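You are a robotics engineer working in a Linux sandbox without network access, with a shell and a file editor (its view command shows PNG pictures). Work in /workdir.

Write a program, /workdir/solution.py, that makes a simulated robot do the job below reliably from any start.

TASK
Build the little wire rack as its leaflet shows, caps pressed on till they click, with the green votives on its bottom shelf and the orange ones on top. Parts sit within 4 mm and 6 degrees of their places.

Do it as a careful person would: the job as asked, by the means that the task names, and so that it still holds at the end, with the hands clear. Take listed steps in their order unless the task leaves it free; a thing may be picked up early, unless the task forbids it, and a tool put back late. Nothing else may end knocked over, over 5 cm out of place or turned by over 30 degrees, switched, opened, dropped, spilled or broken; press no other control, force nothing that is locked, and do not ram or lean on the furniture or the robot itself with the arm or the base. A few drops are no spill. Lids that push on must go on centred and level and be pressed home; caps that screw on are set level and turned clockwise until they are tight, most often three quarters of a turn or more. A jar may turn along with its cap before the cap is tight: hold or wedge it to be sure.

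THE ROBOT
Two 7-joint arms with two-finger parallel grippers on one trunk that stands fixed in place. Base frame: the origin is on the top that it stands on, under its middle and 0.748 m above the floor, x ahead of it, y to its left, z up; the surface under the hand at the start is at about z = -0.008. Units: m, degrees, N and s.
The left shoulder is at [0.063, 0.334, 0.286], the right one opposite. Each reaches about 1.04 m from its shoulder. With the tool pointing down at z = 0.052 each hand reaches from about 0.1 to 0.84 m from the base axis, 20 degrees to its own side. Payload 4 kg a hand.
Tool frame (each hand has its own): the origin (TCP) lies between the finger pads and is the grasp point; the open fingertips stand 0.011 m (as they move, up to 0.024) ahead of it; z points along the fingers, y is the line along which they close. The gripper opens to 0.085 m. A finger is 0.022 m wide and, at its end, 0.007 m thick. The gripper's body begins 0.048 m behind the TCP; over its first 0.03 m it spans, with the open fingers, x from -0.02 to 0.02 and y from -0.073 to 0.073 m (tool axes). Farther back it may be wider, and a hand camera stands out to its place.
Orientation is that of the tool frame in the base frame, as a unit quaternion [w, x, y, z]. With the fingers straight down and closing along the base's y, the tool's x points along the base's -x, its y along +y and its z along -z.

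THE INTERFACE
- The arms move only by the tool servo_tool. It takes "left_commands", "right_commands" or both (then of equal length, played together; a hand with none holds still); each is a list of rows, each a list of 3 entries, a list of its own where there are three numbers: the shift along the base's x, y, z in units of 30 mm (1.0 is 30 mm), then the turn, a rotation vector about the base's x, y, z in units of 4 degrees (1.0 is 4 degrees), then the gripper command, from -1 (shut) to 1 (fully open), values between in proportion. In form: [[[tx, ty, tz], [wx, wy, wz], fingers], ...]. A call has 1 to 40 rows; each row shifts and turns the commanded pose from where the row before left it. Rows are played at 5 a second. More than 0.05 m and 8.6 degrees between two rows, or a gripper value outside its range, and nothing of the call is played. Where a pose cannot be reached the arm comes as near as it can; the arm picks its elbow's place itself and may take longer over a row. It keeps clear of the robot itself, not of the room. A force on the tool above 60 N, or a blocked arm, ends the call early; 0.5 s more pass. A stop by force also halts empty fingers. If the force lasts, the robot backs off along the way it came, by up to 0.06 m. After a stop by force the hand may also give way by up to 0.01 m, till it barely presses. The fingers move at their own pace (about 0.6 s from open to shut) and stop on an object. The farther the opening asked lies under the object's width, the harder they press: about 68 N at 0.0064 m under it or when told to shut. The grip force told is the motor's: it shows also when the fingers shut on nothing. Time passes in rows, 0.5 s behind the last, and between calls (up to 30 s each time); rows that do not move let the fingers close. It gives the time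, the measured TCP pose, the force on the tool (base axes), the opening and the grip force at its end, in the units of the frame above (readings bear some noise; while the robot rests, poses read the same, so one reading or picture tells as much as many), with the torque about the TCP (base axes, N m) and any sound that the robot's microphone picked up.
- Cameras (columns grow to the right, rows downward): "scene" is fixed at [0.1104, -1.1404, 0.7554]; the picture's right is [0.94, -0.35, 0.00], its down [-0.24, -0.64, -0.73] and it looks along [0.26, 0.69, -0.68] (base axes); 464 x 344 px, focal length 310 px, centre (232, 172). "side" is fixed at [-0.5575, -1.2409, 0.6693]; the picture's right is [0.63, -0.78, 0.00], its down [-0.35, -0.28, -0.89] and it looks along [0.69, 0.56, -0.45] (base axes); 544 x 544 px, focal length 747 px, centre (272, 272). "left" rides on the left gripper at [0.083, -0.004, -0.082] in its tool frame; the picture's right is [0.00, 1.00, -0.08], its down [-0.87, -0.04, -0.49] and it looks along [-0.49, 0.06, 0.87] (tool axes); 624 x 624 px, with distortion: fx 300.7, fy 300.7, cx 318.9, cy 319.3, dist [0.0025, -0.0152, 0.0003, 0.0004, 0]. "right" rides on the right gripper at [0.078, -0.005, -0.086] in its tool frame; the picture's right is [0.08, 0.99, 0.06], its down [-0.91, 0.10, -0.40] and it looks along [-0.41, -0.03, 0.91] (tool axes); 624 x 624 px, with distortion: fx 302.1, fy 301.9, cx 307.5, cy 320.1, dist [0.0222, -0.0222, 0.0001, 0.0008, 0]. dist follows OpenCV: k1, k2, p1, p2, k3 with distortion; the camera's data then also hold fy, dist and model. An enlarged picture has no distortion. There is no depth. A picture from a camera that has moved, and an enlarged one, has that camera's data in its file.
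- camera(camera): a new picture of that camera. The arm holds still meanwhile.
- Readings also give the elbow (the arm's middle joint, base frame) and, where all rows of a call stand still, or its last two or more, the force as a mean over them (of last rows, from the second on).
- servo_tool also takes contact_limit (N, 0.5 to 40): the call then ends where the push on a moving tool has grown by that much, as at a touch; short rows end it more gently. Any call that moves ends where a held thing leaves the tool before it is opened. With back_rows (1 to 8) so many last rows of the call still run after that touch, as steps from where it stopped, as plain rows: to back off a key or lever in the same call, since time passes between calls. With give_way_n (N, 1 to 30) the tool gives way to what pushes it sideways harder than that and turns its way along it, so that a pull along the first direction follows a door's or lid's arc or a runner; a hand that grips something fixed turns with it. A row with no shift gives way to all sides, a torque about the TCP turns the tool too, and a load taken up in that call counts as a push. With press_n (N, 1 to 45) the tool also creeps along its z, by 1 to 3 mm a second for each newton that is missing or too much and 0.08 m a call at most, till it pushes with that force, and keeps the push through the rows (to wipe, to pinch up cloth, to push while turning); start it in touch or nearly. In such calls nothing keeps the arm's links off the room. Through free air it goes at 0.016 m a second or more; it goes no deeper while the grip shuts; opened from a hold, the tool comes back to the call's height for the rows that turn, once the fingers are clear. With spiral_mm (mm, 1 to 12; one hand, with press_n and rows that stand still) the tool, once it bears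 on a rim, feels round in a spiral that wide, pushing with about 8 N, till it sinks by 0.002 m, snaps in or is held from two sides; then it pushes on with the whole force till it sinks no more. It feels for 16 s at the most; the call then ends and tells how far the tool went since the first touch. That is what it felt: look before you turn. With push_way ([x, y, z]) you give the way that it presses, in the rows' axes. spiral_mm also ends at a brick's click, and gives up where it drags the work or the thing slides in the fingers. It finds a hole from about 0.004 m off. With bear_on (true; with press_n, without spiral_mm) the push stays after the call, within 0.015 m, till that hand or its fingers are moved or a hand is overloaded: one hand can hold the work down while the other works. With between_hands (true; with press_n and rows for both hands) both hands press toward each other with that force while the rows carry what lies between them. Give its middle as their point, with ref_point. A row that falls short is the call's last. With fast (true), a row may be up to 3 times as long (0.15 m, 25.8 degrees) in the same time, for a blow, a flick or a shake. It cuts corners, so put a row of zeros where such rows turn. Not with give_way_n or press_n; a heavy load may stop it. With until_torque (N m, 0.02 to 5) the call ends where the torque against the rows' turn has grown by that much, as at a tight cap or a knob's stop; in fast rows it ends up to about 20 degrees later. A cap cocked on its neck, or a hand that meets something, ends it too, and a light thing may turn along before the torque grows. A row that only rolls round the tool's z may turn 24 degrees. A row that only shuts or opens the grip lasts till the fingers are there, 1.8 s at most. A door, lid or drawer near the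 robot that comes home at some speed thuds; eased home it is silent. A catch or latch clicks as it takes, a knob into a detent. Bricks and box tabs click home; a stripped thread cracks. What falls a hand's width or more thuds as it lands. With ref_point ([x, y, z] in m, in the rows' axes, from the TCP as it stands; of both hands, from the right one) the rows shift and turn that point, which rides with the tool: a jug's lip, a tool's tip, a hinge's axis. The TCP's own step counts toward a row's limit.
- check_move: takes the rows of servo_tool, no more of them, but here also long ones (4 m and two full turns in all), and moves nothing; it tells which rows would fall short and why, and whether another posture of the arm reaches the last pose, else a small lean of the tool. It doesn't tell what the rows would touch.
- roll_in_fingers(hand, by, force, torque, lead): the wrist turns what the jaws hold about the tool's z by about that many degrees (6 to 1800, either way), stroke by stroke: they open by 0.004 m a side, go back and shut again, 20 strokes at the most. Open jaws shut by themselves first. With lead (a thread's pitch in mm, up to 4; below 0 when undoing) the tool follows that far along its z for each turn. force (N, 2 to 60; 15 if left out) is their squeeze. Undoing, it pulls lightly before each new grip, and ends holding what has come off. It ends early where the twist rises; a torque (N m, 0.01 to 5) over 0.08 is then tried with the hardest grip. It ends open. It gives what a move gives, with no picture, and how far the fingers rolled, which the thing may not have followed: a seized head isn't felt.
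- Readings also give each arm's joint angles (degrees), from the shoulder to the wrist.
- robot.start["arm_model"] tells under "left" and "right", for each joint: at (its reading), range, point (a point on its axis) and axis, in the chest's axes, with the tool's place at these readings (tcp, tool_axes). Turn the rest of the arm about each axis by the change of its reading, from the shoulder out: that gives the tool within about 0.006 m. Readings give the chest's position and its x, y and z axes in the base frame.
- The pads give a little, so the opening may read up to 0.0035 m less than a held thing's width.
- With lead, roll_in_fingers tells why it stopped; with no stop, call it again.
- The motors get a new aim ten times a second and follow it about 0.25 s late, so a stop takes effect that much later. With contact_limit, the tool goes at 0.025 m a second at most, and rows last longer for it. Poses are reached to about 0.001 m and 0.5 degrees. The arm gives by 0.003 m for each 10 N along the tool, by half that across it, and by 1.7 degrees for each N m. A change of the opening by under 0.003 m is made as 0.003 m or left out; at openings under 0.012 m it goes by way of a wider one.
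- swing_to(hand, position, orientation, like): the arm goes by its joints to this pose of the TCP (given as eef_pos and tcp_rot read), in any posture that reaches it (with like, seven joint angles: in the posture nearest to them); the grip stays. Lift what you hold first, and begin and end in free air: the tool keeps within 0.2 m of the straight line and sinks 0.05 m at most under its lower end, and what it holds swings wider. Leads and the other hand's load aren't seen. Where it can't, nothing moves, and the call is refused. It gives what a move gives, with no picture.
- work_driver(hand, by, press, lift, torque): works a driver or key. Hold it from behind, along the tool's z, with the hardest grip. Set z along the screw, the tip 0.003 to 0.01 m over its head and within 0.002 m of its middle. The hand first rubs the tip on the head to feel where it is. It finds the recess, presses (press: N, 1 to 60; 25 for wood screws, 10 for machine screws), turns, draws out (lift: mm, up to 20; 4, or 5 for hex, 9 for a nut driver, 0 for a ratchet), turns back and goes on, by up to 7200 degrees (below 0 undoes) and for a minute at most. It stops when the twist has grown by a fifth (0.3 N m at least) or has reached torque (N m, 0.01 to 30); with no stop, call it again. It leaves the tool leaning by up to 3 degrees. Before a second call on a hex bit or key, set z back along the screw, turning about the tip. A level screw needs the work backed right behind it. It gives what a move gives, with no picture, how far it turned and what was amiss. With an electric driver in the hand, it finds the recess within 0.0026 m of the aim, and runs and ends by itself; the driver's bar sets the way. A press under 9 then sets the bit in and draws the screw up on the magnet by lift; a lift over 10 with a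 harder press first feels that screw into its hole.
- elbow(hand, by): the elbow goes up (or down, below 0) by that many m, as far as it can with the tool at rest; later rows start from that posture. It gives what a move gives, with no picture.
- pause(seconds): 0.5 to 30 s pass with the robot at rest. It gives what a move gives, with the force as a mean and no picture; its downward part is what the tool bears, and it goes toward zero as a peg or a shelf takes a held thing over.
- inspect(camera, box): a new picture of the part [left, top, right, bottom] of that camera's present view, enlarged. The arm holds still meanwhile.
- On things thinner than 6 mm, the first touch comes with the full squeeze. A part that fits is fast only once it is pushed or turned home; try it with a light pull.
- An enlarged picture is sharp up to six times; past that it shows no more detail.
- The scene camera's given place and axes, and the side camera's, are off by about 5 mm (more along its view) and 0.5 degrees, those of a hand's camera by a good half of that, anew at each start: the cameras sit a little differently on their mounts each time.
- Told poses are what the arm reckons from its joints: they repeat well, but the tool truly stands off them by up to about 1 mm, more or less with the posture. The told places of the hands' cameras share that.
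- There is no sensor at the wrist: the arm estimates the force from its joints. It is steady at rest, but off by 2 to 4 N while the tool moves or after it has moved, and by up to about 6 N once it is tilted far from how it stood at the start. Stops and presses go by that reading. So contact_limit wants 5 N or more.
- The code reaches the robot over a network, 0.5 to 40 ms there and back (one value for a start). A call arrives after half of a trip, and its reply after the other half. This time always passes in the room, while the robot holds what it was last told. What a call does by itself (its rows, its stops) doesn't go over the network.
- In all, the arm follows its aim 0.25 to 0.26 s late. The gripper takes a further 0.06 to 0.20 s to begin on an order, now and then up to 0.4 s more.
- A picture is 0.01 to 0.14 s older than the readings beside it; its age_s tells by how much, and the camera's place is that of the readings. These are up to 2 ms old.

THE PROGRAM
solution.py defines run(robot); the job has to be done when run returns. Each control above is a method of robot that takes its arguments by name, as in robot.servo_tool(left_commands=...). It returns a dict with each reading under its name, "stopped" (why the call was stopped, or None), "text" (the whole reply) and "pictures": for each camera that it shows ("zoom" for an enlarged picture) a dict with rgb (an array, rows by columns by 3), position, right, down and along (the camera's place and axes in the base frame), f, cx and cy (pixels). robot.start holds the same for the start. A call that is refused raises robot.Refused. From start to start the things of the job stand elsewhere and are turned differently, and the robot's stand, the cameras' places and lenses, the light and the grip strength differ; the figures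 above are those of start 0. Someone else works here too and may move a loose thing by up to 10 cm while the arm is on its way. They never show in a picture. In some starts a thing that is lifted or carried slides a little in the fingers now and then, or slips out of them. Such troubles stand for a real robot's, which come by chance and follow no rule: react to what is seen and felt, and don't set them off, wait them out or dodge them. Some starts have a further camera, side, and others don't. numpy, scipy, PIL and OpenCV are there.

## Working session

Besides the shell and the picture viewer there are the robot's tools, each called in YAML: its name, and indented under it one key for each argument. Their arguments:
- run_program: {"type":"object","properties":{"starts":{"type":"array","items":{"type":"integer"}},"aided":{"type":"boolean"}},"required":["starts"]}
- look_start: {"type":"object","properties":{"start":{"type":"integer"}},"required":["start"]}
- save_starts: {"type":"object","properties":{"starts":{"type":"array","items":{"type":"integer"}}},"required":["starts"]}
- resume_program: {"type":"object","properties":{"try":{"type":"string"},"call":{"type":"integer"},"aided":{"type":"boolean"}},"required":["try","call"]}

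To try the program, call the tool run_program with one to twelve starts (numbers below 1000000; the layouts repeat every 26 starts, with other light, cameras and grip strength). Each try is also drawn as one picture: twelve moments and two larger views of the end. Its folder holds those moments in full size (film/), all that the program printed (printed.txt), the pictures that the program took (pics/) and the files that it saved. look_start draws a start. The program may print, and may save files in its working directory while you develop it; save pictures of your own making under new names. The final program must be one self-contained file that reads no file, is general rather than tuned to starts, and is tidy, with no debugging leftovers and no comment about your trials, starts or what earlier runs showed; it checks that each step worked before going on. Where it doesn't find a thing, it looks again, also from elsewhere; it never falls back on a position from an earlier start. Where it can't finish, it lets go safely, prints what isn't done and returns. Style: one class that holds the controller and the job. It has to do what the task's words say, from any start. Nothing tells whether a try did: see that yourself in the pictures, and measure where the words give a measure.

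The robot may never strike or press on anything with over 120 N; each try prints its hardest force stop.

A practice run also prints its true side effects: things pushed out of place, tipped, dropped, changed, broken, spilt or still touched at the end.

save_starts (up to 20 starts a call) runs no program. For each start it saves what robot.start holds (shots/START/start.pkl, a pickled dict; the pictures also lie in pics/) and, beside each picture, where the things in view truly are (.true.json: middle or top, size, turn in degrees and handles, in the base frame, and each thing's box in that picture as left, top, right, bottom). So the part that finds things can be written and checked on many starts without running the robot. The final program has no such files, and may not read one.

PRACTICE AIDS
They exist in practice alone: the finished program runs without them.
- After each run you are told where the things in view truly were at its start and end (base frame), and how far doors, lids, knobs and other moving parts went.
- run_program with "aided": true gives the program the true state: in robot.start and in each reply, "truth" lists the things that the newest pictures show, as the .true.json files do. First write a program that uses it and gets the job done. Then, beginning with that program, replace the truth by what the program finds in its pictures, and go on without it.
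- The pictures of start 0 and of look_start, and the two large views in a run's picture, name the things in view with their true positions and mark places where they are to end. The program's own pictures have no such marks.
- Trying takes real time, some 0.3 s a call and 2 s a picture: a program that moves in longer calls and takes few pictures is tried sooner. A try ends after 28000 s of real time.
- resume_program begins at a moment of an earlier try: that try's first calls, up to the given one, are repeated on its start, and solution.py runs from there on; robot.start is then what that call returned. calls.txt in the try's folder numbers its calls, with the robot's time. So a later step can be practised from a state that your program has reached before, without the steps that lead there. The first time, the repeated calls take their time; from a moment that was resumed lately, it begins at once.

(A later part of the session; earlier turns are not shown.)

```bash
cd /workdir && cat mk.sh && wc -l src/*.py
```

```text
cd /workdir; if [ "$1" = final ]; then cat src/*.py > solution.py; else cat src/*.py dbg.py $1 > solution.py; fi; python -c "import solution"
   81 src/a_head.py
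  281 src/b_edges.py
  221 src/c_parts.py
   72 src/d_hand.py
  411 src/e_find.py
  166 src/f_arm.py
  633 src/g_job.py
 1865 total
```

```bash
cd /workdir && cat src/a_head.py src/b_edges.py
```

```text
"""Build the little wire rack and stock it with its votives."""
import contextlib
import functools
import itertools
from types import SimpleNamespace as Record

import cv2
import numpy as np
from scipy import ndimage
from scipy.optimize import least_squares
from scipy.spatial.transform import Rotation

MM = 0.001
DEG = np.pi / 180
X, Y, Z = np.eye(3)


# ---------------------------------------------------------------- geometry

def unit(v):
    v = np.asarray(v, float)
    return v / np.maximum(np.linalg.norm(v, axis=-1, keepdims=True), 1e-12)


def wrap(angle, period=2 * np.pi):
    return (angle + period / 2) % period - period / 2


def rot(vector):
    return cv2.Rodrigues(np.asarray(vector, float))[0]


def rotvec(matrix):
    return Rotation.from_matrix(matrix).as_rotvec()


def frame(position=(0, 0, 0), axes=np.eye(3)):
    pose = np.eye(4)
    pose[:3, :3], pose[:3, 3] = axes, position
    return pose


def upright(position, yaw=0.0):
    return frame(position, rot(yaw * Z))


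def inverse(pose):
    return frame(-pose[:3, :3].T @ pose[:3, 3], pose[:3, :3].T)


def apply(pose, points):
    return np.asarray(points, float) @ pose[:3, :3].T + pose[:3, 3]


def shifted(pose, by):
    return frame(pose[:3, 3] + by, pose[:3, :3])


def yaw_of(pose):
    return np.arctan2(pose[1, 0], pose[0, 0])


def tilt_of(pose):
    return np.arccos(np.clip(pose[2, 2], -1, 1))


def bearing(angle):
    return np.array([np.cos(angle), np.sin(angle), 0.0])


def apart(a, b):
    """Level distance between two points."""
    return np.linalg.norm((np.asarray(a) - b)[..., :2], axis=-1)


def amended(record, **changes):
    return Record(**{**vars(record), **changes})


def without(things, *unwanted):
    return [thing for thing in things if not any(thing is other for other in unwanted)]


# ---------------------------------------------------------------- outlines in pictures
# A view is an undistorted picture with its camera: rgb, pose, f, centre and a mask of what is hidden.
# A shape is a set of edge samples, made from level rings and from rods that show two outlines.

def make_shape(rings=(), rods=(), scale=1.0, spacing=3.0):
    """rings: (x, y, z, radius); rods: (end, end, radius), plain edges if the radius is 0; all in mm."""
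    at, way, side = [], [], []
    for *middle, radius in rings:
        count = int(np.clip(18 * radius / spacing, 16, 48))
        angle = (np.arange(count) + 0.4) * 2 * np.pi / count
        out = np.c_[np.cos(angle), np.sin(angle), 0 * angle]
        at.append(middle + radius * out)
        way.append(np.cross(Z, out))
        side.append(0 * angle)
    rods = [(np.array(a, float), np.array(b, float), radius) for a, b, radius in rods]
    for a, b, radius in rods:
        count = int(np.clip(np.linalg.norm(b - a) / spacing, 2, 48))
        for offset in {radius, -radius}:
            at.append(a + (np.arange(count)[:, None] + 0.5) / count * (b - a))
            way.append(np.tile(unit(b - a), (count, 1)))
            side.append(np.full(count, offset))
    k = scale * MM
    return Record(at=np.vstack(at) * k, way=np.vstack(way), side=np.concatenate(side) * k,
                  solids=[(a * k, b * k, radius * k) for a, b, radius in rods if radius > 1.8])


def project(view, points):
    local = (np.asarray(points) - view.pose[:3, 3]) @ view.pose[:3, :3]
    return local[..., :2] / np.maximum(local[..., 2:], 1e-3) * view.f + view.centre


def in_sight(view, pixels, border=3):
    rows, columns = view.hidden.shape
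    u, v = np.round(pixels).astype(int).T
    inside = (u >= border) & (v >= border) & (u < columns - border) & (v < rows - border)
    return inside & (view.hidden[np.clip(v, 0, rows - 1), np.clip(u, 0, columns - 1)] == 0)


def behind(points, eye, solids):
    """Which points are hidden from the eye by one of the solid cylinders."""
    ray, hidden = unit(eye - points), np.zeros(len(points), bool)
    for a, b, radius in solids:
        length, axis = np.linalg.norm(b - a), unit(b - a)
        height, climb = (points - a) @ axis, ray @ axis + 1e-9
        out, drift = points - a - np.outer(height, axis), ray - np.outer(climb, axis)
        speed, lead = (drift ** 2).sum(1) + 1e-12, (out * drift).sum(1)
        root = np.sqrt(np.maximum(lead ** 2 - speed * ((out ** 2).sum(1) - (radius - 0.1 * MM) ** 2), 0))
        ends = np.sort([-height / climb, (length - height) / climb], axis=0)
        enters = np.maximum(np.maximum((-lead - root) / speed, ends[0]), 0.2 * MM)
        hidden |= np.minimum((root - lead) / speed, ends[1]) > enters
    return hidden


def outline(shape, pose, view):
    """The visible edge samples: their places on the part, their pixels and their normals in the picture."""
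    eye = apply(inverse(pose), view.pose[:3, 3])
    across = np.cross(shape.way, eye - shape.at)
    points = shape.at + across * (shape.side / np.sqrt(np.maximum((across ** 2).sum(1) - shape.side ** 2, 1e-10)))[:, None]
    world = apply(pose, points)
    pixels = project(view, world)
    tangent = project(view, world + 1e-4 * shape.way @ pose[:3, :3].T) - pixels
    keep = in_sight(view, pixels) & ~behind(points, eye, shape.solids) & ((across ** 2).sum(1) > 4 * shape.side ** 2)
    return points[keep], pixels[keep], unit(tangent[keep, ::-1] * (-1, 1))


def tone_of(rgb):
    """The smoothed logarithm of the colours, in which edges count the same in light and shade."""
    return cv2.GaussianBlur(cv2.LUT(rgb, np.log(np.arange(16, 272, dtype=np.float32))), (0, 0), 0.8)


def crop(view, low, high, shrink=1):
    """A window of the view, made ready for finding edges."""
    left, top = np.maximum(np.floor(low), 0).astype(int)
    right, bottom = np.minimum(np.ceil(high), view.hidden.shape[::-1]).astype(int)
    size = (right - left) // shrink, (bottom - top) // shrink
    if min(size) < 8:
        return None
    window = np.s_[top:top + size[1] * shrink, left:left + size[0] * shrink]
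    return Record(pose=view.pose, f=view.f / shrink, centre=(view.centre + 0.5 - (left, top)) / shrink - 0.5,
                  hidden=view.hidden[window][::shrink, ::shrink],
                  tone=tone_of(cv2.resize(view.rgb[window], size, interpolation=cv2.INTER_AREA)))


def edge_field(tone, floor=None):
    """Each pixel's edge direction as a doubled angle; its length saturates for clear edges."""
    gx, gy = cv2.Sobel(tone, -1, 1, 0, scale=0.125), cv2.Sobel(tone, -1, 0, 1, scale=0.125)
    xx, yy, xy = (cv2.transform(product, np.ones((1, 3))) for product in (gx * gx, gy * gy, gx * gy))
    if floor is None:
        floor = float(np.clip(3 * np.sqrt(np.percentile((xx + yy)[::3, ::3], 35)), 0.012, 0.04))
    total = xx + yy + floor ** 2
    return cv2.merge([(xx - yy) / total, 2 * xy / total])


def doubled(normals):
    return np.c_[normals[:, 0] ** 2 - normals[:, 1] ** 2, 2 * normals[:, 0] * normals[:, 1]].astype(np.float32)


def sample(image, pixels):
    pixels = np.asarray(pixels, np.float32)
    return cv2.remap(image, pixels[..., 0], pixels[..., 1], cv2.INTER_LINEAR, borderMode=cv2.BORDER_REPLICATE)


def nearest_edges(window, pixels, normals, span):
    """For each sample, the distance along its normal to the likeliest edge, and how clear that edge is."""
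    steps = np.arange(-np.ceil(2.5 * span) - 1.5, np.ceil(2.5 * span) + 2, 0.5)
    line = pixels[:, None] + steps[:, None] * normals[:, None]
    along = (normals[:, ::-1] * (1, -1))[:, None]
    profile = sum(sample(window.tone, line + k * along) for k in (-1.5, 0, 1.5)) / 3
    slope = np.linalg.norm(profile[:, 2:] - profile[:, :-2], axis=2)
    before, peak, after = slope[:, :-2], slope[:, 1:-1], slope[:, 2:]
    clear = (peak > before) * (peak >= after) * peak ** 2 / (peak ** 2 + 0.035 ** 2)
    best = np.arange(len(pixels)), (clear * np.exp(-0.5 * (steps[2:-2] / span) ** 2)).argmax(1)
    fine = 0.25 * (before - after)[best] / np.minimum((before - 2 * peak + after)[best], -1e-9)
    return steps[2:-2][best[1]] + np.clip(fine, -0.5, 0.5), clear[best]


def nudged(pose, step, pivot):
    """The pose after a shift and a turn along the axes of the pivot, a frame on the part."""
    return pose @ pivot @ frame(step[:3], rot(step[3:])) @ inverse(pivot)


def fit_edges(shape, pose, windows, slack, spans=(3, 2, 1.2), pivot=np.eye(4)):
    """Move the pose till the outline lies on edges. slack: the shifts and turns to expect."""
    slack, moved = np.asarray(slack, float), np.zeros(6)
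    for span in spans:
        slopes, gaps, weights = [], [], []
        for window in windows:
            points, pixels, normals = outline(shape, pose, window)
            if len(points) == 0:
                continue
            gap, clear = nearest_edges(window, pixels, normals, span)
            depth = (apply(pose, points) - window.pose[:3, 3]) @ window.pose[:3, 2]
            pull = np.c_[normals * window.f, -((pixels - window.centre) * normals).sum(1)] / depth[:, None]
            pull = pull @ window.pose[:3, :3].T @ (pose @ pivot)[:3, :3]
            slopes.append(np.c_[pull, np.cross(apply(inverse(pivot), points), pull)] * slack)
            gaps.append(gap)
            weights.append(clear)
        if not gaps:
            break
        slope, gap, clear = np.vstack(slopes), np.concatenate(gaps), np.concatenate(weights)
        step = np.zeros(6)
        for _ in range(5):
            weight = clear / (1 + ((gap - slope @ step) / (0.5 * span)) ** 2)
            step = np.linalg.solve(slope.T @ (slope * weight[:, None]) + np.eye(6), slope.T @ (weight * gap) - moved)
        moved += step
        pose = nudged(pose, step * slack, pivot)
    return pose


def edge_match(shape, pose, windows):
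    """How well the outline lies on edges of its own direction: about 0 by chance, 1 at best."""
    total, count = 0.0, 0
    for window in windows:
        _, pixels, normals = outline(shape, pose, window)
        if len(pixels):
            total += float((sample(window.field, pixels[None])[0] * doubled(normals)).sum())
            count += len(pixels)
    return total / max(count, 0.3 * len(shape.at))


def window_on(view, shape, pose, reach, grain=0.1 * MM):
    """The window that holds the shape wherever it is within reach; None if too little of it is in view."""
    _, pixels, _ = outline(shape, pose, view)
    if len(pixels) < 12:
        return None
    per_metre = view.f / ((apply(pose, shape.at.mean(0)) - view.pose[:3, 3]) @ view.pose[:3, 2])
    margin = reach * per_metre + 12
    window = crop(view, pixels.min(0) - margin, pixels.max(0) + margin, max(1, int(grain * per_metre + 0.5)))
    if window:
        window.field, window.per_metre = edge_field(window.tone), per_metre * window.f / view.f
    return window


def best_shifts(window, shape, pose, reach, count=3):
    """Slide the outline over the window; gives the best poses, each with its match."""
    points, pixels, normals = outline(shape, pose, window)
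    if len(points) < 12:
        return []
    span = int(reach * window.per_metre) + 1
    planes = [np.pad(plane, span) for plane in cv2.split(window.field)]
    votes = np.zeros((2 * span + 1,) * 2, np.float32)
    for (u, v), weights in zip(np.round(pixels).astype(int), doubled(normals)):
        for plane, weight in zip(planes, weights):
            votes += weight * plane[v:v + 2 * span + 1, u:u + 2 * span + 1]
    found = []
    for _ in range(count):
        _, top, _, spot = cv2.minMaxLoc(votes)
        shift = window.pose[:3, :2] @ (np.array(spot) - span) / window.per_metre
        found.append((top / max(len(points), 0.3 * len(shape.at)), shifted(pose, shift)))
        cv2.circle(votes, spot, 4, -1e3, -1)
    return [item for item in found if item[0] >= 0.8 * found[0][0]]


def sight(view, mark, pose, reach, turn=(0, 0, 0)):
    """Find a mark near where the part's pose puts it. The line of sight is exact, the distance along it is not."""
    shape, pose = mark.shape, pose @ frame(mark.offset)
    coarse = window_on(view, shape, pose, reach, max(0.25 * MM, reach / 50))
    best = None
    for _, guess in best_shifts(coarse, shape, pose, reach) if coarse else []:
        slack = (*[15 * MM] * 3, *turn)
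        guess = fit_edges(shape, guess, [coarse], slack, (2, 1.2))
        fine = window_on(view, shape, guess, MM) if coarse.f < view.f else coarse
        if fine is None:
            continue
        if fine is not coarse:
            guess = fit_edges(shape, guess, [fine], slack, (2, 1.2))
        match = edge_match(shape, guess, [fine])
        if best is None or match > best.match:
            best = Record(pose=guess, point=guess[:3, 3], eye=view.pose[:3, 3], offset=mark.offset, match=match)
    return best


def miss(sighting, point):
    """How far the point lies off the line of sight, as a vector."""
    way, gap = unit(sighting.point - sighting.eye), point - sighting.point
    return gap - (gap @ way) * way


def at_height(eye, point, height):
    """The point moved along its line of sight to that height."""
    return eye + (point - eye) * (height - eye[2]) / (point - eye)[2]


def meeting(a, b):
    """The point where two lines of sight come nearest to each other, and their distance there."""
    rays = np.c_[a.point - a.eye, b.point - b.eye]
    points = np.c_[a.eye, b.eye] + rays * np.linalg.lstsq(rays * (1, -1), b.eye - a.eye, rcond=None)[0]
    return points.mean(1), np.linalg.norm(np.diff(points))


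def settle(pose, sightings, slack, pivot=np.eye(4), noise=0.15 * MM):
    """The pose near the given one that explains the sightings of the part's marks."""
    def misfit(step):
        placed, terms = nudged(pose, step * slack, pivot), [step]
        for seen in sightings:
            point, ray = apply(placed, seen.offset), seen.point - seen.eye
            terms += [miss(seen, point) / noise, [(point - seen.point) @ ray / (0.012 * ray @ ray)]]
        return np.concatenate(terms)

    step = least_squares(misfit, np.zeros(6), loss="soft_l1", f_scale=2.0, xtol=1e-4).x
    return nudged(pose, step * slack, pivot)


def agrees(sighting, pose, within):
    """Whether the sighting fits the part's pose, in its direction and in its apparent size."""
    point, ray = apply(pose, sighting.offset), sighting.point - sighting.eye
    return np.linalg.norm(miss(sighting, point)) < within and abs((point - sighting.point) @ ray) < 0.035 * ray @ ray


def consensus(pose, sightings, slack, needed=1, pivot=np.eye(4)):
    """The pose that enough of the sightings agree on, or None."""
    sightings = list(sightings)
    if sightings:
        pose = shifted(sightings[0].pose, (pose @ pivot - sightings[0].pose @ pivot)[:3, 3])
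    while len(sightings) >= needed:
        found = settle(pose, sightings, slack, pivot)
        fits = [agrees(seen, found, MM) for seen in sightings]
        if all(fits):
            return found
        sightings.pop(int(np.argmin([seen.match + fit for seen, fit in zip(sightings, fits)])))
    return None


def held_pose(shots, kind, pose, tool):
    """The pose of a part that may have slid down between the fingers. shots: views, each with its mark."""
    alone, sightings = len(kind.held) == 1, []
    for view, mark in shots:
        tries = [sight(view, mark, shifted(pose, -slid * MM * Z), 5 * MM if alone else 12 * MM, kind.play[3:] * alone)
                 for slid in range(-6, 35 if alone else 10, 3)]
        sightings += sorted((seen for seen in tries if seen and seen.match > 0.35), key=lambda seen: seen.match)[-1:]
    across = unit(np.cross(tool[:3, 1], Z))
    pivot = inverse(pose) @ frame(tool[:3, 3], np.c_[across, np.cross(Z, across), Z])
    found = consensus(pose, sightings, kind.play, pivot=pivot)
    if found is None or np.linalg.norm(((found - pose) @ pivot)[:3, 3]) > 1.8 * MM:
        found = consensus(pose, sightings, kind.play * (1, 1, 40, 1, 1, 1), pivot=pivot)
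    if found is None or alone:
        return found
    windows = [window for view, _ in shots if (window := window_on(view, kind.whole, found, MM))]
    return fit_edges(kind.whole, found, windows, kind.play, pivot=pivot)
```

```bash
cd /workdir && cat src/c_parts.py src/d_hand.py
```

```text
# ---------------------------------------------------------------- the kit
# Sizes are in mm for a kit of scale 1. A part's frame has its origin in the middle of its underside.

COUNTS = {"footed shelf": 1, "shelf": 2, "long post": 4, "short post": 4, "votive": 4, "cap": 4, "rail": 2}
LOOK_ALIKES = [["footed shelf"], ["shelf"], ["long post", "short post"], ["votive"], ["cap"], ["rail"]]
CORNERS = [(105, 56), (-105, 56), (-105, -56), (105, -56)]
SOCKETS = [(60, 62.8), (-60, 62.8), (-60, -62.8), (60, -62.8)]
STANDS = [(36, 0), (-36, 0)]
COLLAR, FOOT, STUD, PIN, BLOCK, LEG = 14.0, 5.6, 15.2, 29.0, 14.5, 10.5
LONG, SHORT, CAP, VOTIVE, RAIL, HOLDER = 120.6, 92.5, 22.0, 50.0, 44.5, 42.2
STANDING = np.array([5 * MM, 5 * MM, 0.5 * MM, 0, 0, 3 * DEG])


def turned(rings, drums=()):
    """A round figure from rings (z, radius) and solid drums (from z, to z, radius)."""
    return [(0, 0, z, r) for z, r in rings], [((0, 0, low), (0, 0, high), r) for low, high, r in drums]


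def rail_figure(lowest=LEG):
    bend = [(52 + 8 * np.cos(a), 0, RAIL - 10 + 8 * np.sin(a)) for a in np.linspace(0, np.pi / 2, 5)]
    half = [(60, 0, lowest), *bend]
    line = half + [(-x, y, z) for x, y, z in half[::-1]]
    return [], [(a, b, 2) for a, b in zip(line, line[1:])] + [((-57, 0, 28.3), (57, 0, 28.3), 1.5)]


def grooves(length):
    return np.arange(25.1, length - PIN - 8, 12.7)


def post_figure(length):
    shoulder, lips = length - PIN, [(z + lip, 8) for z in grooves(length) for lip in (-0.6, 0.6)]
    return turned([(length, 3), (length - 1.5, 4.5), (shoulder, 4.5), (shoulder, 8), (0, 8), (0, 5), *lips],
                  [(shoulder, length - 1.5, 4.5), (0, shoulder, 8)])


def deck_figure(top):
    wires = [((x, -53, top - 0.8), (x, 53, top - 0.8), 0.8) for x in range(-75, 76, 10)]
    for side, z in itertools.product((1, -1), (top - 1.7, top - 12)):
        wires += [((-94, 56 * side, z), (94, 56 * side, z), 1.5), ((105 * side, -45, z), (105 * side, 45, z), 1.5)]
    return [], wires


def oblong(left, front, right, back, z):
    corners = [(left, front, z), (right, front, z), (right, back, z), (left, back, z)]
    return [(corners[index - 1], corners[index], 0) for index in range(4)]


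def make_marks(figure, scale, places=((0, 0, 0),)):
    shape = make_shape(*figure, scale, 1.5)
    return [Record(shape=shape, figure=figure, offset=np.array(place) * scale * MM) for place in places]


def at_corners(height, corners=CORNERS):
    return [(x, y, height) for x, y in corners]


COLLAR_FIGURE = turned([(0, 5.45), (0, 10), (-COLLAR, 10)], [(-COLLAR, 0, 10)])
STUD_FIGURE = turned([(STUD, 3), (STUD - 1.5, 4.5), (0, 10), (-COLLAR, 10)], [(0, STUD - 1.5, 4.5), (-COLLAR, 0, 10)])
PIN_FIGURE = turned([(PIN, 3), (PIN - 1.5, 4.5), (0, 4.5), (0, 8)], [(0, PIN - 1.5, 4.5), (-20, 0, 8)])
SOCKET_FIGURE = turned([(0, 5.43), (0, 3.55), (-1.27, 2.33)])
CAP_FIGURE = turned([(CAP - 2.5, 10.4), (0, 10.4)], [(0, CAP - 2.5, 10.4)])
VOTIVE_FIGURE = turned([(VOTIVE, 22), (VOTIVE, 19.9), (0, 20)], [(z, z + 9.8, 20.2 + z / 25) for z in range(0, 50, 10)])
DOME = [(x, 0, CAP + 0.2 - x * x / 40) for x in (-9, -3, 3, 9)]
GLEAM = [((x, y, 2), (x, y, CAP - 6), 0) for x, y in ((-4.5, 9.5), (0, 10.5), (4.5, 9.5))]
FALLEN_CAP_FIGURE = CAP_FIGURE[0] + [(0, 0, 0, 5.1)], CAP_FIGURE[1] + GLEAM + [(a, b, 0) for a, b in zip(DOME, DOME[1:])]


def pinch(point, yaw, tilt, bite, width, room, cost=0.0):
    """A grip: the fingertips reach the bite past the point, shut to the width and open by the room."""
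    tool = backed(frame(np.multiply(point, MM), pointing(yaw, tilt)), fingertip(width * MM) - bite * MM)
    return Record(pose=tool, point=point, width=width * MM, opening=(width + room) * MM, cost=cost)


def from_above(height, bite, width, room, asides=(0,), least_tilt=-45):
    """Grips on an upright part; tilted fingertips reach no lower than straight ones."""
    return [pinch((aside, 0, height), 0, tilt, (bite - 8 * abs(np.sin(tilt))) / np.cos(tilt), width, room,
                  3.8 * abs(tilt) + 0.5 * bool(aside)) for aside in asides for tilt in np.arange(least_tilt, 46, 9) * DEG]


def from_aside(heights, width):
    """Grips on a round part from all sides, for when it has fallen; the deeper and the wider open, the better."""
    return [pinch((0, 0, height), 0, tilt * DEG, bite, width, room, (8 - bite) ** 2 / 8 + (13 - room) / 5)
            for height, tilt, bite, room in itertools.product(heights, range(-165, 181, 15), (8, 6, 3), (13, 5))]


def by_corners(scale):
    """Grips with one finger on a collar and the other in the angle behind it: these bear a shelf's leverage."""
    outer, inner = 10 * scale, 11 + 2.1 * scale
    inset = (inner - outer) / np.sqrt(8)
    return [pinch((105 * scale - inset, side * (56 * scale - inset), 7), (turn - 45 * side) * DEG, 0, 6.2,
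                  outer + inner, min(39 * scale - 31.5, 7), turn / 180) for side in (1, -1) for turn in (0, 180)]


def by_ends(scale):
    """Grips on the end of a shelf whose corners are out of reach."""
    return [pinch((105 * scale, aside * scale, 7), yaw * DEG, tilt, (6.2 - 11 * abs(np.sin(tilt))) / np.cos(tilt), 3 * scale, 13,
                  8 + 3 * abs(tilt) + abs(aside) / 20)
            for aside, yaw, tilt in itertools.product((0, 28, -28), (90, -90), (0, 20 * DEG, -20 * DEG))]


def make_kit(scale):
    """The kinds of part.

    marks: the shapes that tell one, each with its place on the part. waiting, held: the same, in its
    holder and in the hand. whole: all of its outline.
    bulk: the room it takes, as blocks (x, y, from z, to z, half length, half width, rounding).
    rests: how high over the table it waits. rings: their height and radii, to spot it from above.
    spins: the turns about its z that leave it the same. slack, play: how far it may be from where it was
    seen, on the table and in the hand.
    chance: the match that look-alikes reach. lean: how far from level the fingers may close on it.
    fallen: the same kind when it lies about anyhow.
    """
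    k, kit = scale * MM, {}

    def kind(name, marks, more, bulk, rests, rings, grips, chance, turns=24, sway=(0, 0, 0)):
        circles, rods = [], []
        for mark in marks + more:
            circles += [(*(ring[:3] + mark.offset / k), ring[3]) for ring in mark.figure[0]]
            rods += [(a + mark.offset / k, b + mark.offset / k, r) for a, b, r in mark.figure[1]]
        kit[name] = Record(name=name, marks=marks, waiting=marks, held=marks, whole=make_shape(circles, rods, scale, 1.5),
                           bulk=np.array(bulk) * k, rests=rests * k, rings=np.array(rings) * k, grips=grips,
                           spins=np.array([upright((0, 0, 0), turn * 2 * np.pi / turns) for turn in range(turns)]),
                           slack=STANDING * (1, 1, 1, 1, 1, turns == 2),
                           play=np.r_[0.8 * MM, 0.5 * MM, 0.6 * MM, np.multiply(sway, DEG)], chance=chance,
                           lean=0.22, fallen=None)

    def fallen(name, figure, length, size, grips, chance):
        kit[name].fallen = amended(kit[name], waiting=[], held=[], rests=0.0, grips=grips, chance=chance, length=length,
                                   size=size * k, middle=length / 2 * k * Z, whole=make_shape(*figure, scale, 1.5),
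                                   sparse=make_shape(*figure, scale, size / 12))

    def shelf(name, corner, top, height, more):
        bulk = [(0, 0, 0, top, 76, 69, 0), *((x, y, 0, height, 0, 0, 11) for x, y in CORNERS)]
        for side in 1, -1:
            bulk += [(105 * side, 0, 0, top, 2, 56, 0), (0, 56 * side, 0, top, 105, 2, 0)]
        kind(name, make_marks(corner, scale, at_corners(top)), more + make_marks(deck_figure(top), scale), bulk, 0,
             (top, 10), by_corners(scale) + by_ends(scale), 0.48, 2, (2, 3, 0.7))

    def post(name, length):
        bulk = [(0, 0, 0, length - PIN, 0, 0, 8), (0, 0, 0, length, 0, 0, 4.5)]
        kind(name, make_marks(post_figure(length), scale), [], bulk, BLOCK, (length - PIN, 8),
             from_above((length - 14) * scale, 12 * scale, 9 * scale, 10, least_tilt=-18), 0.38, sway=(0.7, 3, 0))
        fallen(name, post_figure(length), length, length / 2, from_aside([(length - 14) * scale], 9 * scale)
               + from_aside(np.arange(length - PIN - 12, 9, -17) * scale, 16 * scale), 0.42)

    sockets = make_marks(SOCKET_FIGURE, scale, at_corners(COLLAR, SOCKETS))
    shelf("shelf", COLLAR_FIGURE, COLLAR, COLLAR, sockets)
    shelf("footed shelf", STUD_FIGURE, FOOT + COLLAR, FOOT + COLLAR + STUD, [])
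    post("long post", LONG)
    post("short post", SHORT)
    kind("votive", make_marks(VOTIVE_FIGURE, scale), [], [(0, 0, 0, VOTIVE, 0, 0, 22)], 0, (VOTIVE, 22, 19.9),
         from_above(29 * scale, 12 * scale, 44 * scale, 12), 0.55)
    kind("cap", make_marks(CAP_FIGURE, scale), [], [(0, 0, 0, CAP, 0, 0, 10.4)], 0, (CAP - 2.5, 10.4),
         from_above(11 * scale, 8 * scale, 20.8 * scale, 10), 0.52)
    kind("rail", make_marks(rail_figure(), scale), make_marks(rail_figure(0), scale), [(0, 0, 0, RAIL, 60, 0, 2)],
         BLOCK - LEG, (RAIL - 2,), from_above(35 * scale, 19 * scale, 4 * scale, 12, (0, 28, -28)), 0.44, 2)
    fallen("votive", VOTIVE_FIGURE, VOTIVE, 28, from_aside(np.array([39, 25, 11]) * scale, 43 * scale), 0.57)
    fallen("cap", FALLEN_CAP_FIGURE, CAP, 16, from_aside(np.array([10, 14, 6]) * scale, 20.8 * scale), 0.52)
    kit["rail"].waiting = make_marks(([], rail_figure()[1] + oblong(-80, -15, 80, 55, LEG)), scale)
    kit["rail"].held, kit["shelf"].held = [], kit["shelf"].marks + sockets
    return kit


def make_steps(scale):
    """The leaflet's steps, in the footed shelf's frame.

    Each has its kind of part, the places that take one, how deep it slides on there, and the marks that
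    show where the rack stands by then.
    """
    def step(name, places, depth, figure, marks, colour=None):
        return Record(name=name, colour=colour, places=[frame(np.array(place) * scale * MM) for place in places],
                      depth=depth * scale * MM, leeway=4.2 * MM, marks=make_marks(figure, scale, marks), done=[])

    bottom = FOOT + COLLAR
    middle = bottom + LONG - PIN + COLLAR
    top = middle + SHORT - PIN + COLLAR
    return [
        step("long post", at_corners(bottom), STUD, STUD_FIGURE, at_corners(bottom)),
        step("votive", at_corners(bottom, STANDS), 0, PIN_FIGURE, at_corners(middle - COLLAR), "green"),
        step("shelf", [(0, 0, middle - COLLAR)], PIN, PIN_FIGURE, at_corners(middle - COLLAR)),
        step("short post", at_corners(middle), STUD, STUD_FIGURE, at_corners(middle)),
        step("shelf", [(0, 0, top - COLLAR)], PIN, PIN_FIGURE, at_corners(top - COLLAR)),
        step("cap", at_corners(top), STUD, STUD_FIGURE, at_corners(top)),
        step("rail", [(0, y, top - LEG) for _, y in SOCKETS[1:3]], LEG, SOCKET_FIGURE, at_corners(top, SOCKETS)),
        step("votive", at_corners(top, STANDS), 0, CAP_FIGURE, at_corners(top), "orange"),
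    ]


def sits(kind, pose, place):
    """Whether a part that is seen in this pose is in the place."""
    off = inverse(place) @ pose
    turn = max(tilt_of(off), abs(wrap(yaw_of(off), np.pi)) * (len(kind.spins) == 2))
    allowed = {"votive": 3.2, "rail": (7, 3.2, 3.2)}.get(kind.name, 5)
    return np.linalg.norm(off[:3, 3] / MM / allowed) < 1 and turn < 3 * DEG


def block(pose, low, high, half=(0, 0), rounding=0.0):
    """A box along the pose's z whose upright edges are rounded; a cylinder if it is all rounding."""
    pose, half = pose @ frame((low + high) / 2 * Z), np.array([*half, (high - low) / 2])
    return Record(pose=pose, half=half, rounding=rounding, span=abs(pose[:3, :3]) @ (half + (rounding, rounding, 0)))


def blocks_of(*parts):
    return [block(part.pose @ frame((x, y, 0)), low, high, half, rounding)
            for part in parts for x, y, low, high, *half, rounding in part.kind.bulk]


def clearance(points, blocks, radii=0.0, enough=0.05):
    """The least distance between balls at the points and the blocks, counted up to what is enough."""
    radii, least = np.broadcast_to(radii, len(points)), enough
    low, high = (points - radii[:, None]).min(0), (points + radii[:, None]).max(0)
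    middles, spans = np.reshape([(solid.pose[:3, 3], solid.span) for solid in blocks], (-1, 2, 3)).transpose(1, 0, 2)
    near = (np.maximum(middles - high, low - middles) < spans + enough).all(1)
    for solid in itertools.compress(blocks, near):
        x, y, z = (abs((points - solid.pose[:3, 3]) @ solid.pose[:3, :3]) - solid.half).T
        level = np.hypot(np.maximum(x, 0), np.maximum(y, 0)) + np.minimum(np.maximum(x, y), 0) - solid.rounding
        gaps = np.hypot(np.maximum(level, 0), np.maximum(z, 0)) + np.minimum(np.maximum(level, z), 0)
        least = min(least, (gaps - radii).min())
    return least


# ---------------------------------------------------------------- the hand

def fingertip(opening):
    """How far the fingertips stand ahead of the TCP."""
    return 0.93 * np.sqrt(0.05715 ** 2 - (opening / 2 - 0.005) ** 2) - 0.029


def hand_hulls(opening):
    """The hand as convex pieces, fingers first. Each spans two rectangles: x from, x to, y from, y to, z (mm)."""
    pad, tip = opening / 2 / MM, fingertip(opening) / MM
    knuckle = 65 + pad / 5
    finger = [[(-11, 11, pad, pad + 7, tip), (-11, 11, pad, pad + 7, tip - 38)],
              [(-8, 8, pad + 6, pad + 13.5, tip - 6), (-8, 8, pad + 6, pad + 14, tip - 38)],
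              [(-15, 15, pad + 1, pad + 18, tip - 37), (-19, 19, pad - 3, pad + 32, tip - 50)],
              [(-19, 19, pad - 3, pad + 32, tip - 50), (-20, 20, 7, knuckle, -68)],
              [(-20, 20, 0, knuckle, -62), (-20, 20, 0, knuckle, -95)]]
    pieces = [np.array(piece) * (1, 1, side, side, 1) for piece in finger for side in (1, -1)]
    pieces += [[(-20, 20, -24, 24, -48), (-36, 36, -36, 36, -85)],
               [(-58, 0, -24, 24, -83), (-58, 0, -24, 24, -128)],
               [(0, 106, -30, 30, -70), (0, 112, -30, 30, -125)],
               [(0, 88, -46, 46, -135), (0, 88, -46, 46, -185)]]
    return np.array([[(x, y, z) for *sides, z in piece for x in sides[:2] for y in sides[2:]] for piece in pieces]) * MM


def make_view(hand, rgb, f, centre):
    view = Record(rgb=rgb, pose=hand.tool @ hand.mount, f=f, centre=np.array(centre), hidden=np.zeros(rgb.shape[:2], np.uint8))
    for hull in hand_hulls(hand.width)[:11]:
        corners = cv2.convexHull(np.clip(project(view, apply(hand.tool, hull)), -2e4, 2e4).astype(np.int32))
        cv2.fillConvexPoly(view.hidden, corners, 1)
        cv2.polylines(view.hidden, [corners], True, 1, 1 + int(f / 120))
    return view


def pad_edges(side):
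    """The edges of one open finger pad that the hand camera sees, in the tool frame (mm)."""
    face, inner, outer = side * 42.6, side * 44.1, side * 49.13
    return [((-11, face, 7), (-11, face, -25), 0), ((-7, face, 11), (7, face, 11), 0),
            ((11, inner, 7), (11, inner, -25), 0), ((11, outer, 7), (11, outer, -25), 0),
            ((11, side * 44.6, -26.5), (11, side * 48.6, -26.5), 0), ((10, inner, 8.9), (10, side * 48.1, 8.9), 0)]


def find_tool(views):
    """Where the tool truly is, from views of its two open pads that are posed in the told tool frame."""
    pads = make_shape(rods=pad_edges(1) + pad_edges(-1), spacing=0.8)
    for farther in (0, 3, -3, 6, -6, 9, -9):
        pose, sightings = frame(farther * MM * views[0].pose[:3, 2]), []
        for view, side in zip(views, (1, -1)):
            middle = np.array([5, 45 * side, -5])
            pad = make_shape(rods=[(a - middle, b - middle, 0) for a, b, _ in pad_edges(side)], spacing=1)
            sightings.append(sight(view, Record(shape=pad, offset=middle * MM), pose, 10 * MM))
        pose = settle(pose, list(filter(None, sightings)), [10 * MM] * 3 + [0] * 3)
        windows = list(filter(None, (window_on(view, pads, pose, 2 * MM) for view in views)))
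        pose = fit_edges(pads, pose, windows, [3 * MM] * 3 + [0.3 * DEG] * 3, (8, 5, 3, 2, 1.2, 1.2))
        if len(windows) == 2 and edge_match(pads, pose, windows) > 0.8:
            return pose
    return None


def stitched(tiles):
    """One view from enlarged tiles that were taken from one place."""
    centre = np.max([tile.centre for tile in tiles], axis=0)
    size = (centre + np.max([tile.hidden.shape[::-1] - tile.centre for tile in tiles], axis=0)).astype(int)
    view = Record(rgb=np.zeros((size[1], size[0], 3), np.uint8), pose=tiles[0].pose, f=tiles[0].f, centre=centre,
                  hidden=np.ones(size[::-1], np.uint8))
    for tile in tiles:
        zoom = view.f / tile.f
        warp = np.c_[zoom * np.eye(2), centre - zoom * tile.centre]
        cv2.warpAffine(tile.rgb, warp, tuple(size), view.rgb, cv2.INTER_CUBIC, cv2.BORDER_TRANSPARENT)
        cv2.warpAffine(tile.hidden, warp, tuple(size), view.hidden, cv2.INTER_CUBIC, cv2.BORDER_TRANSPARENT)
    return view
```

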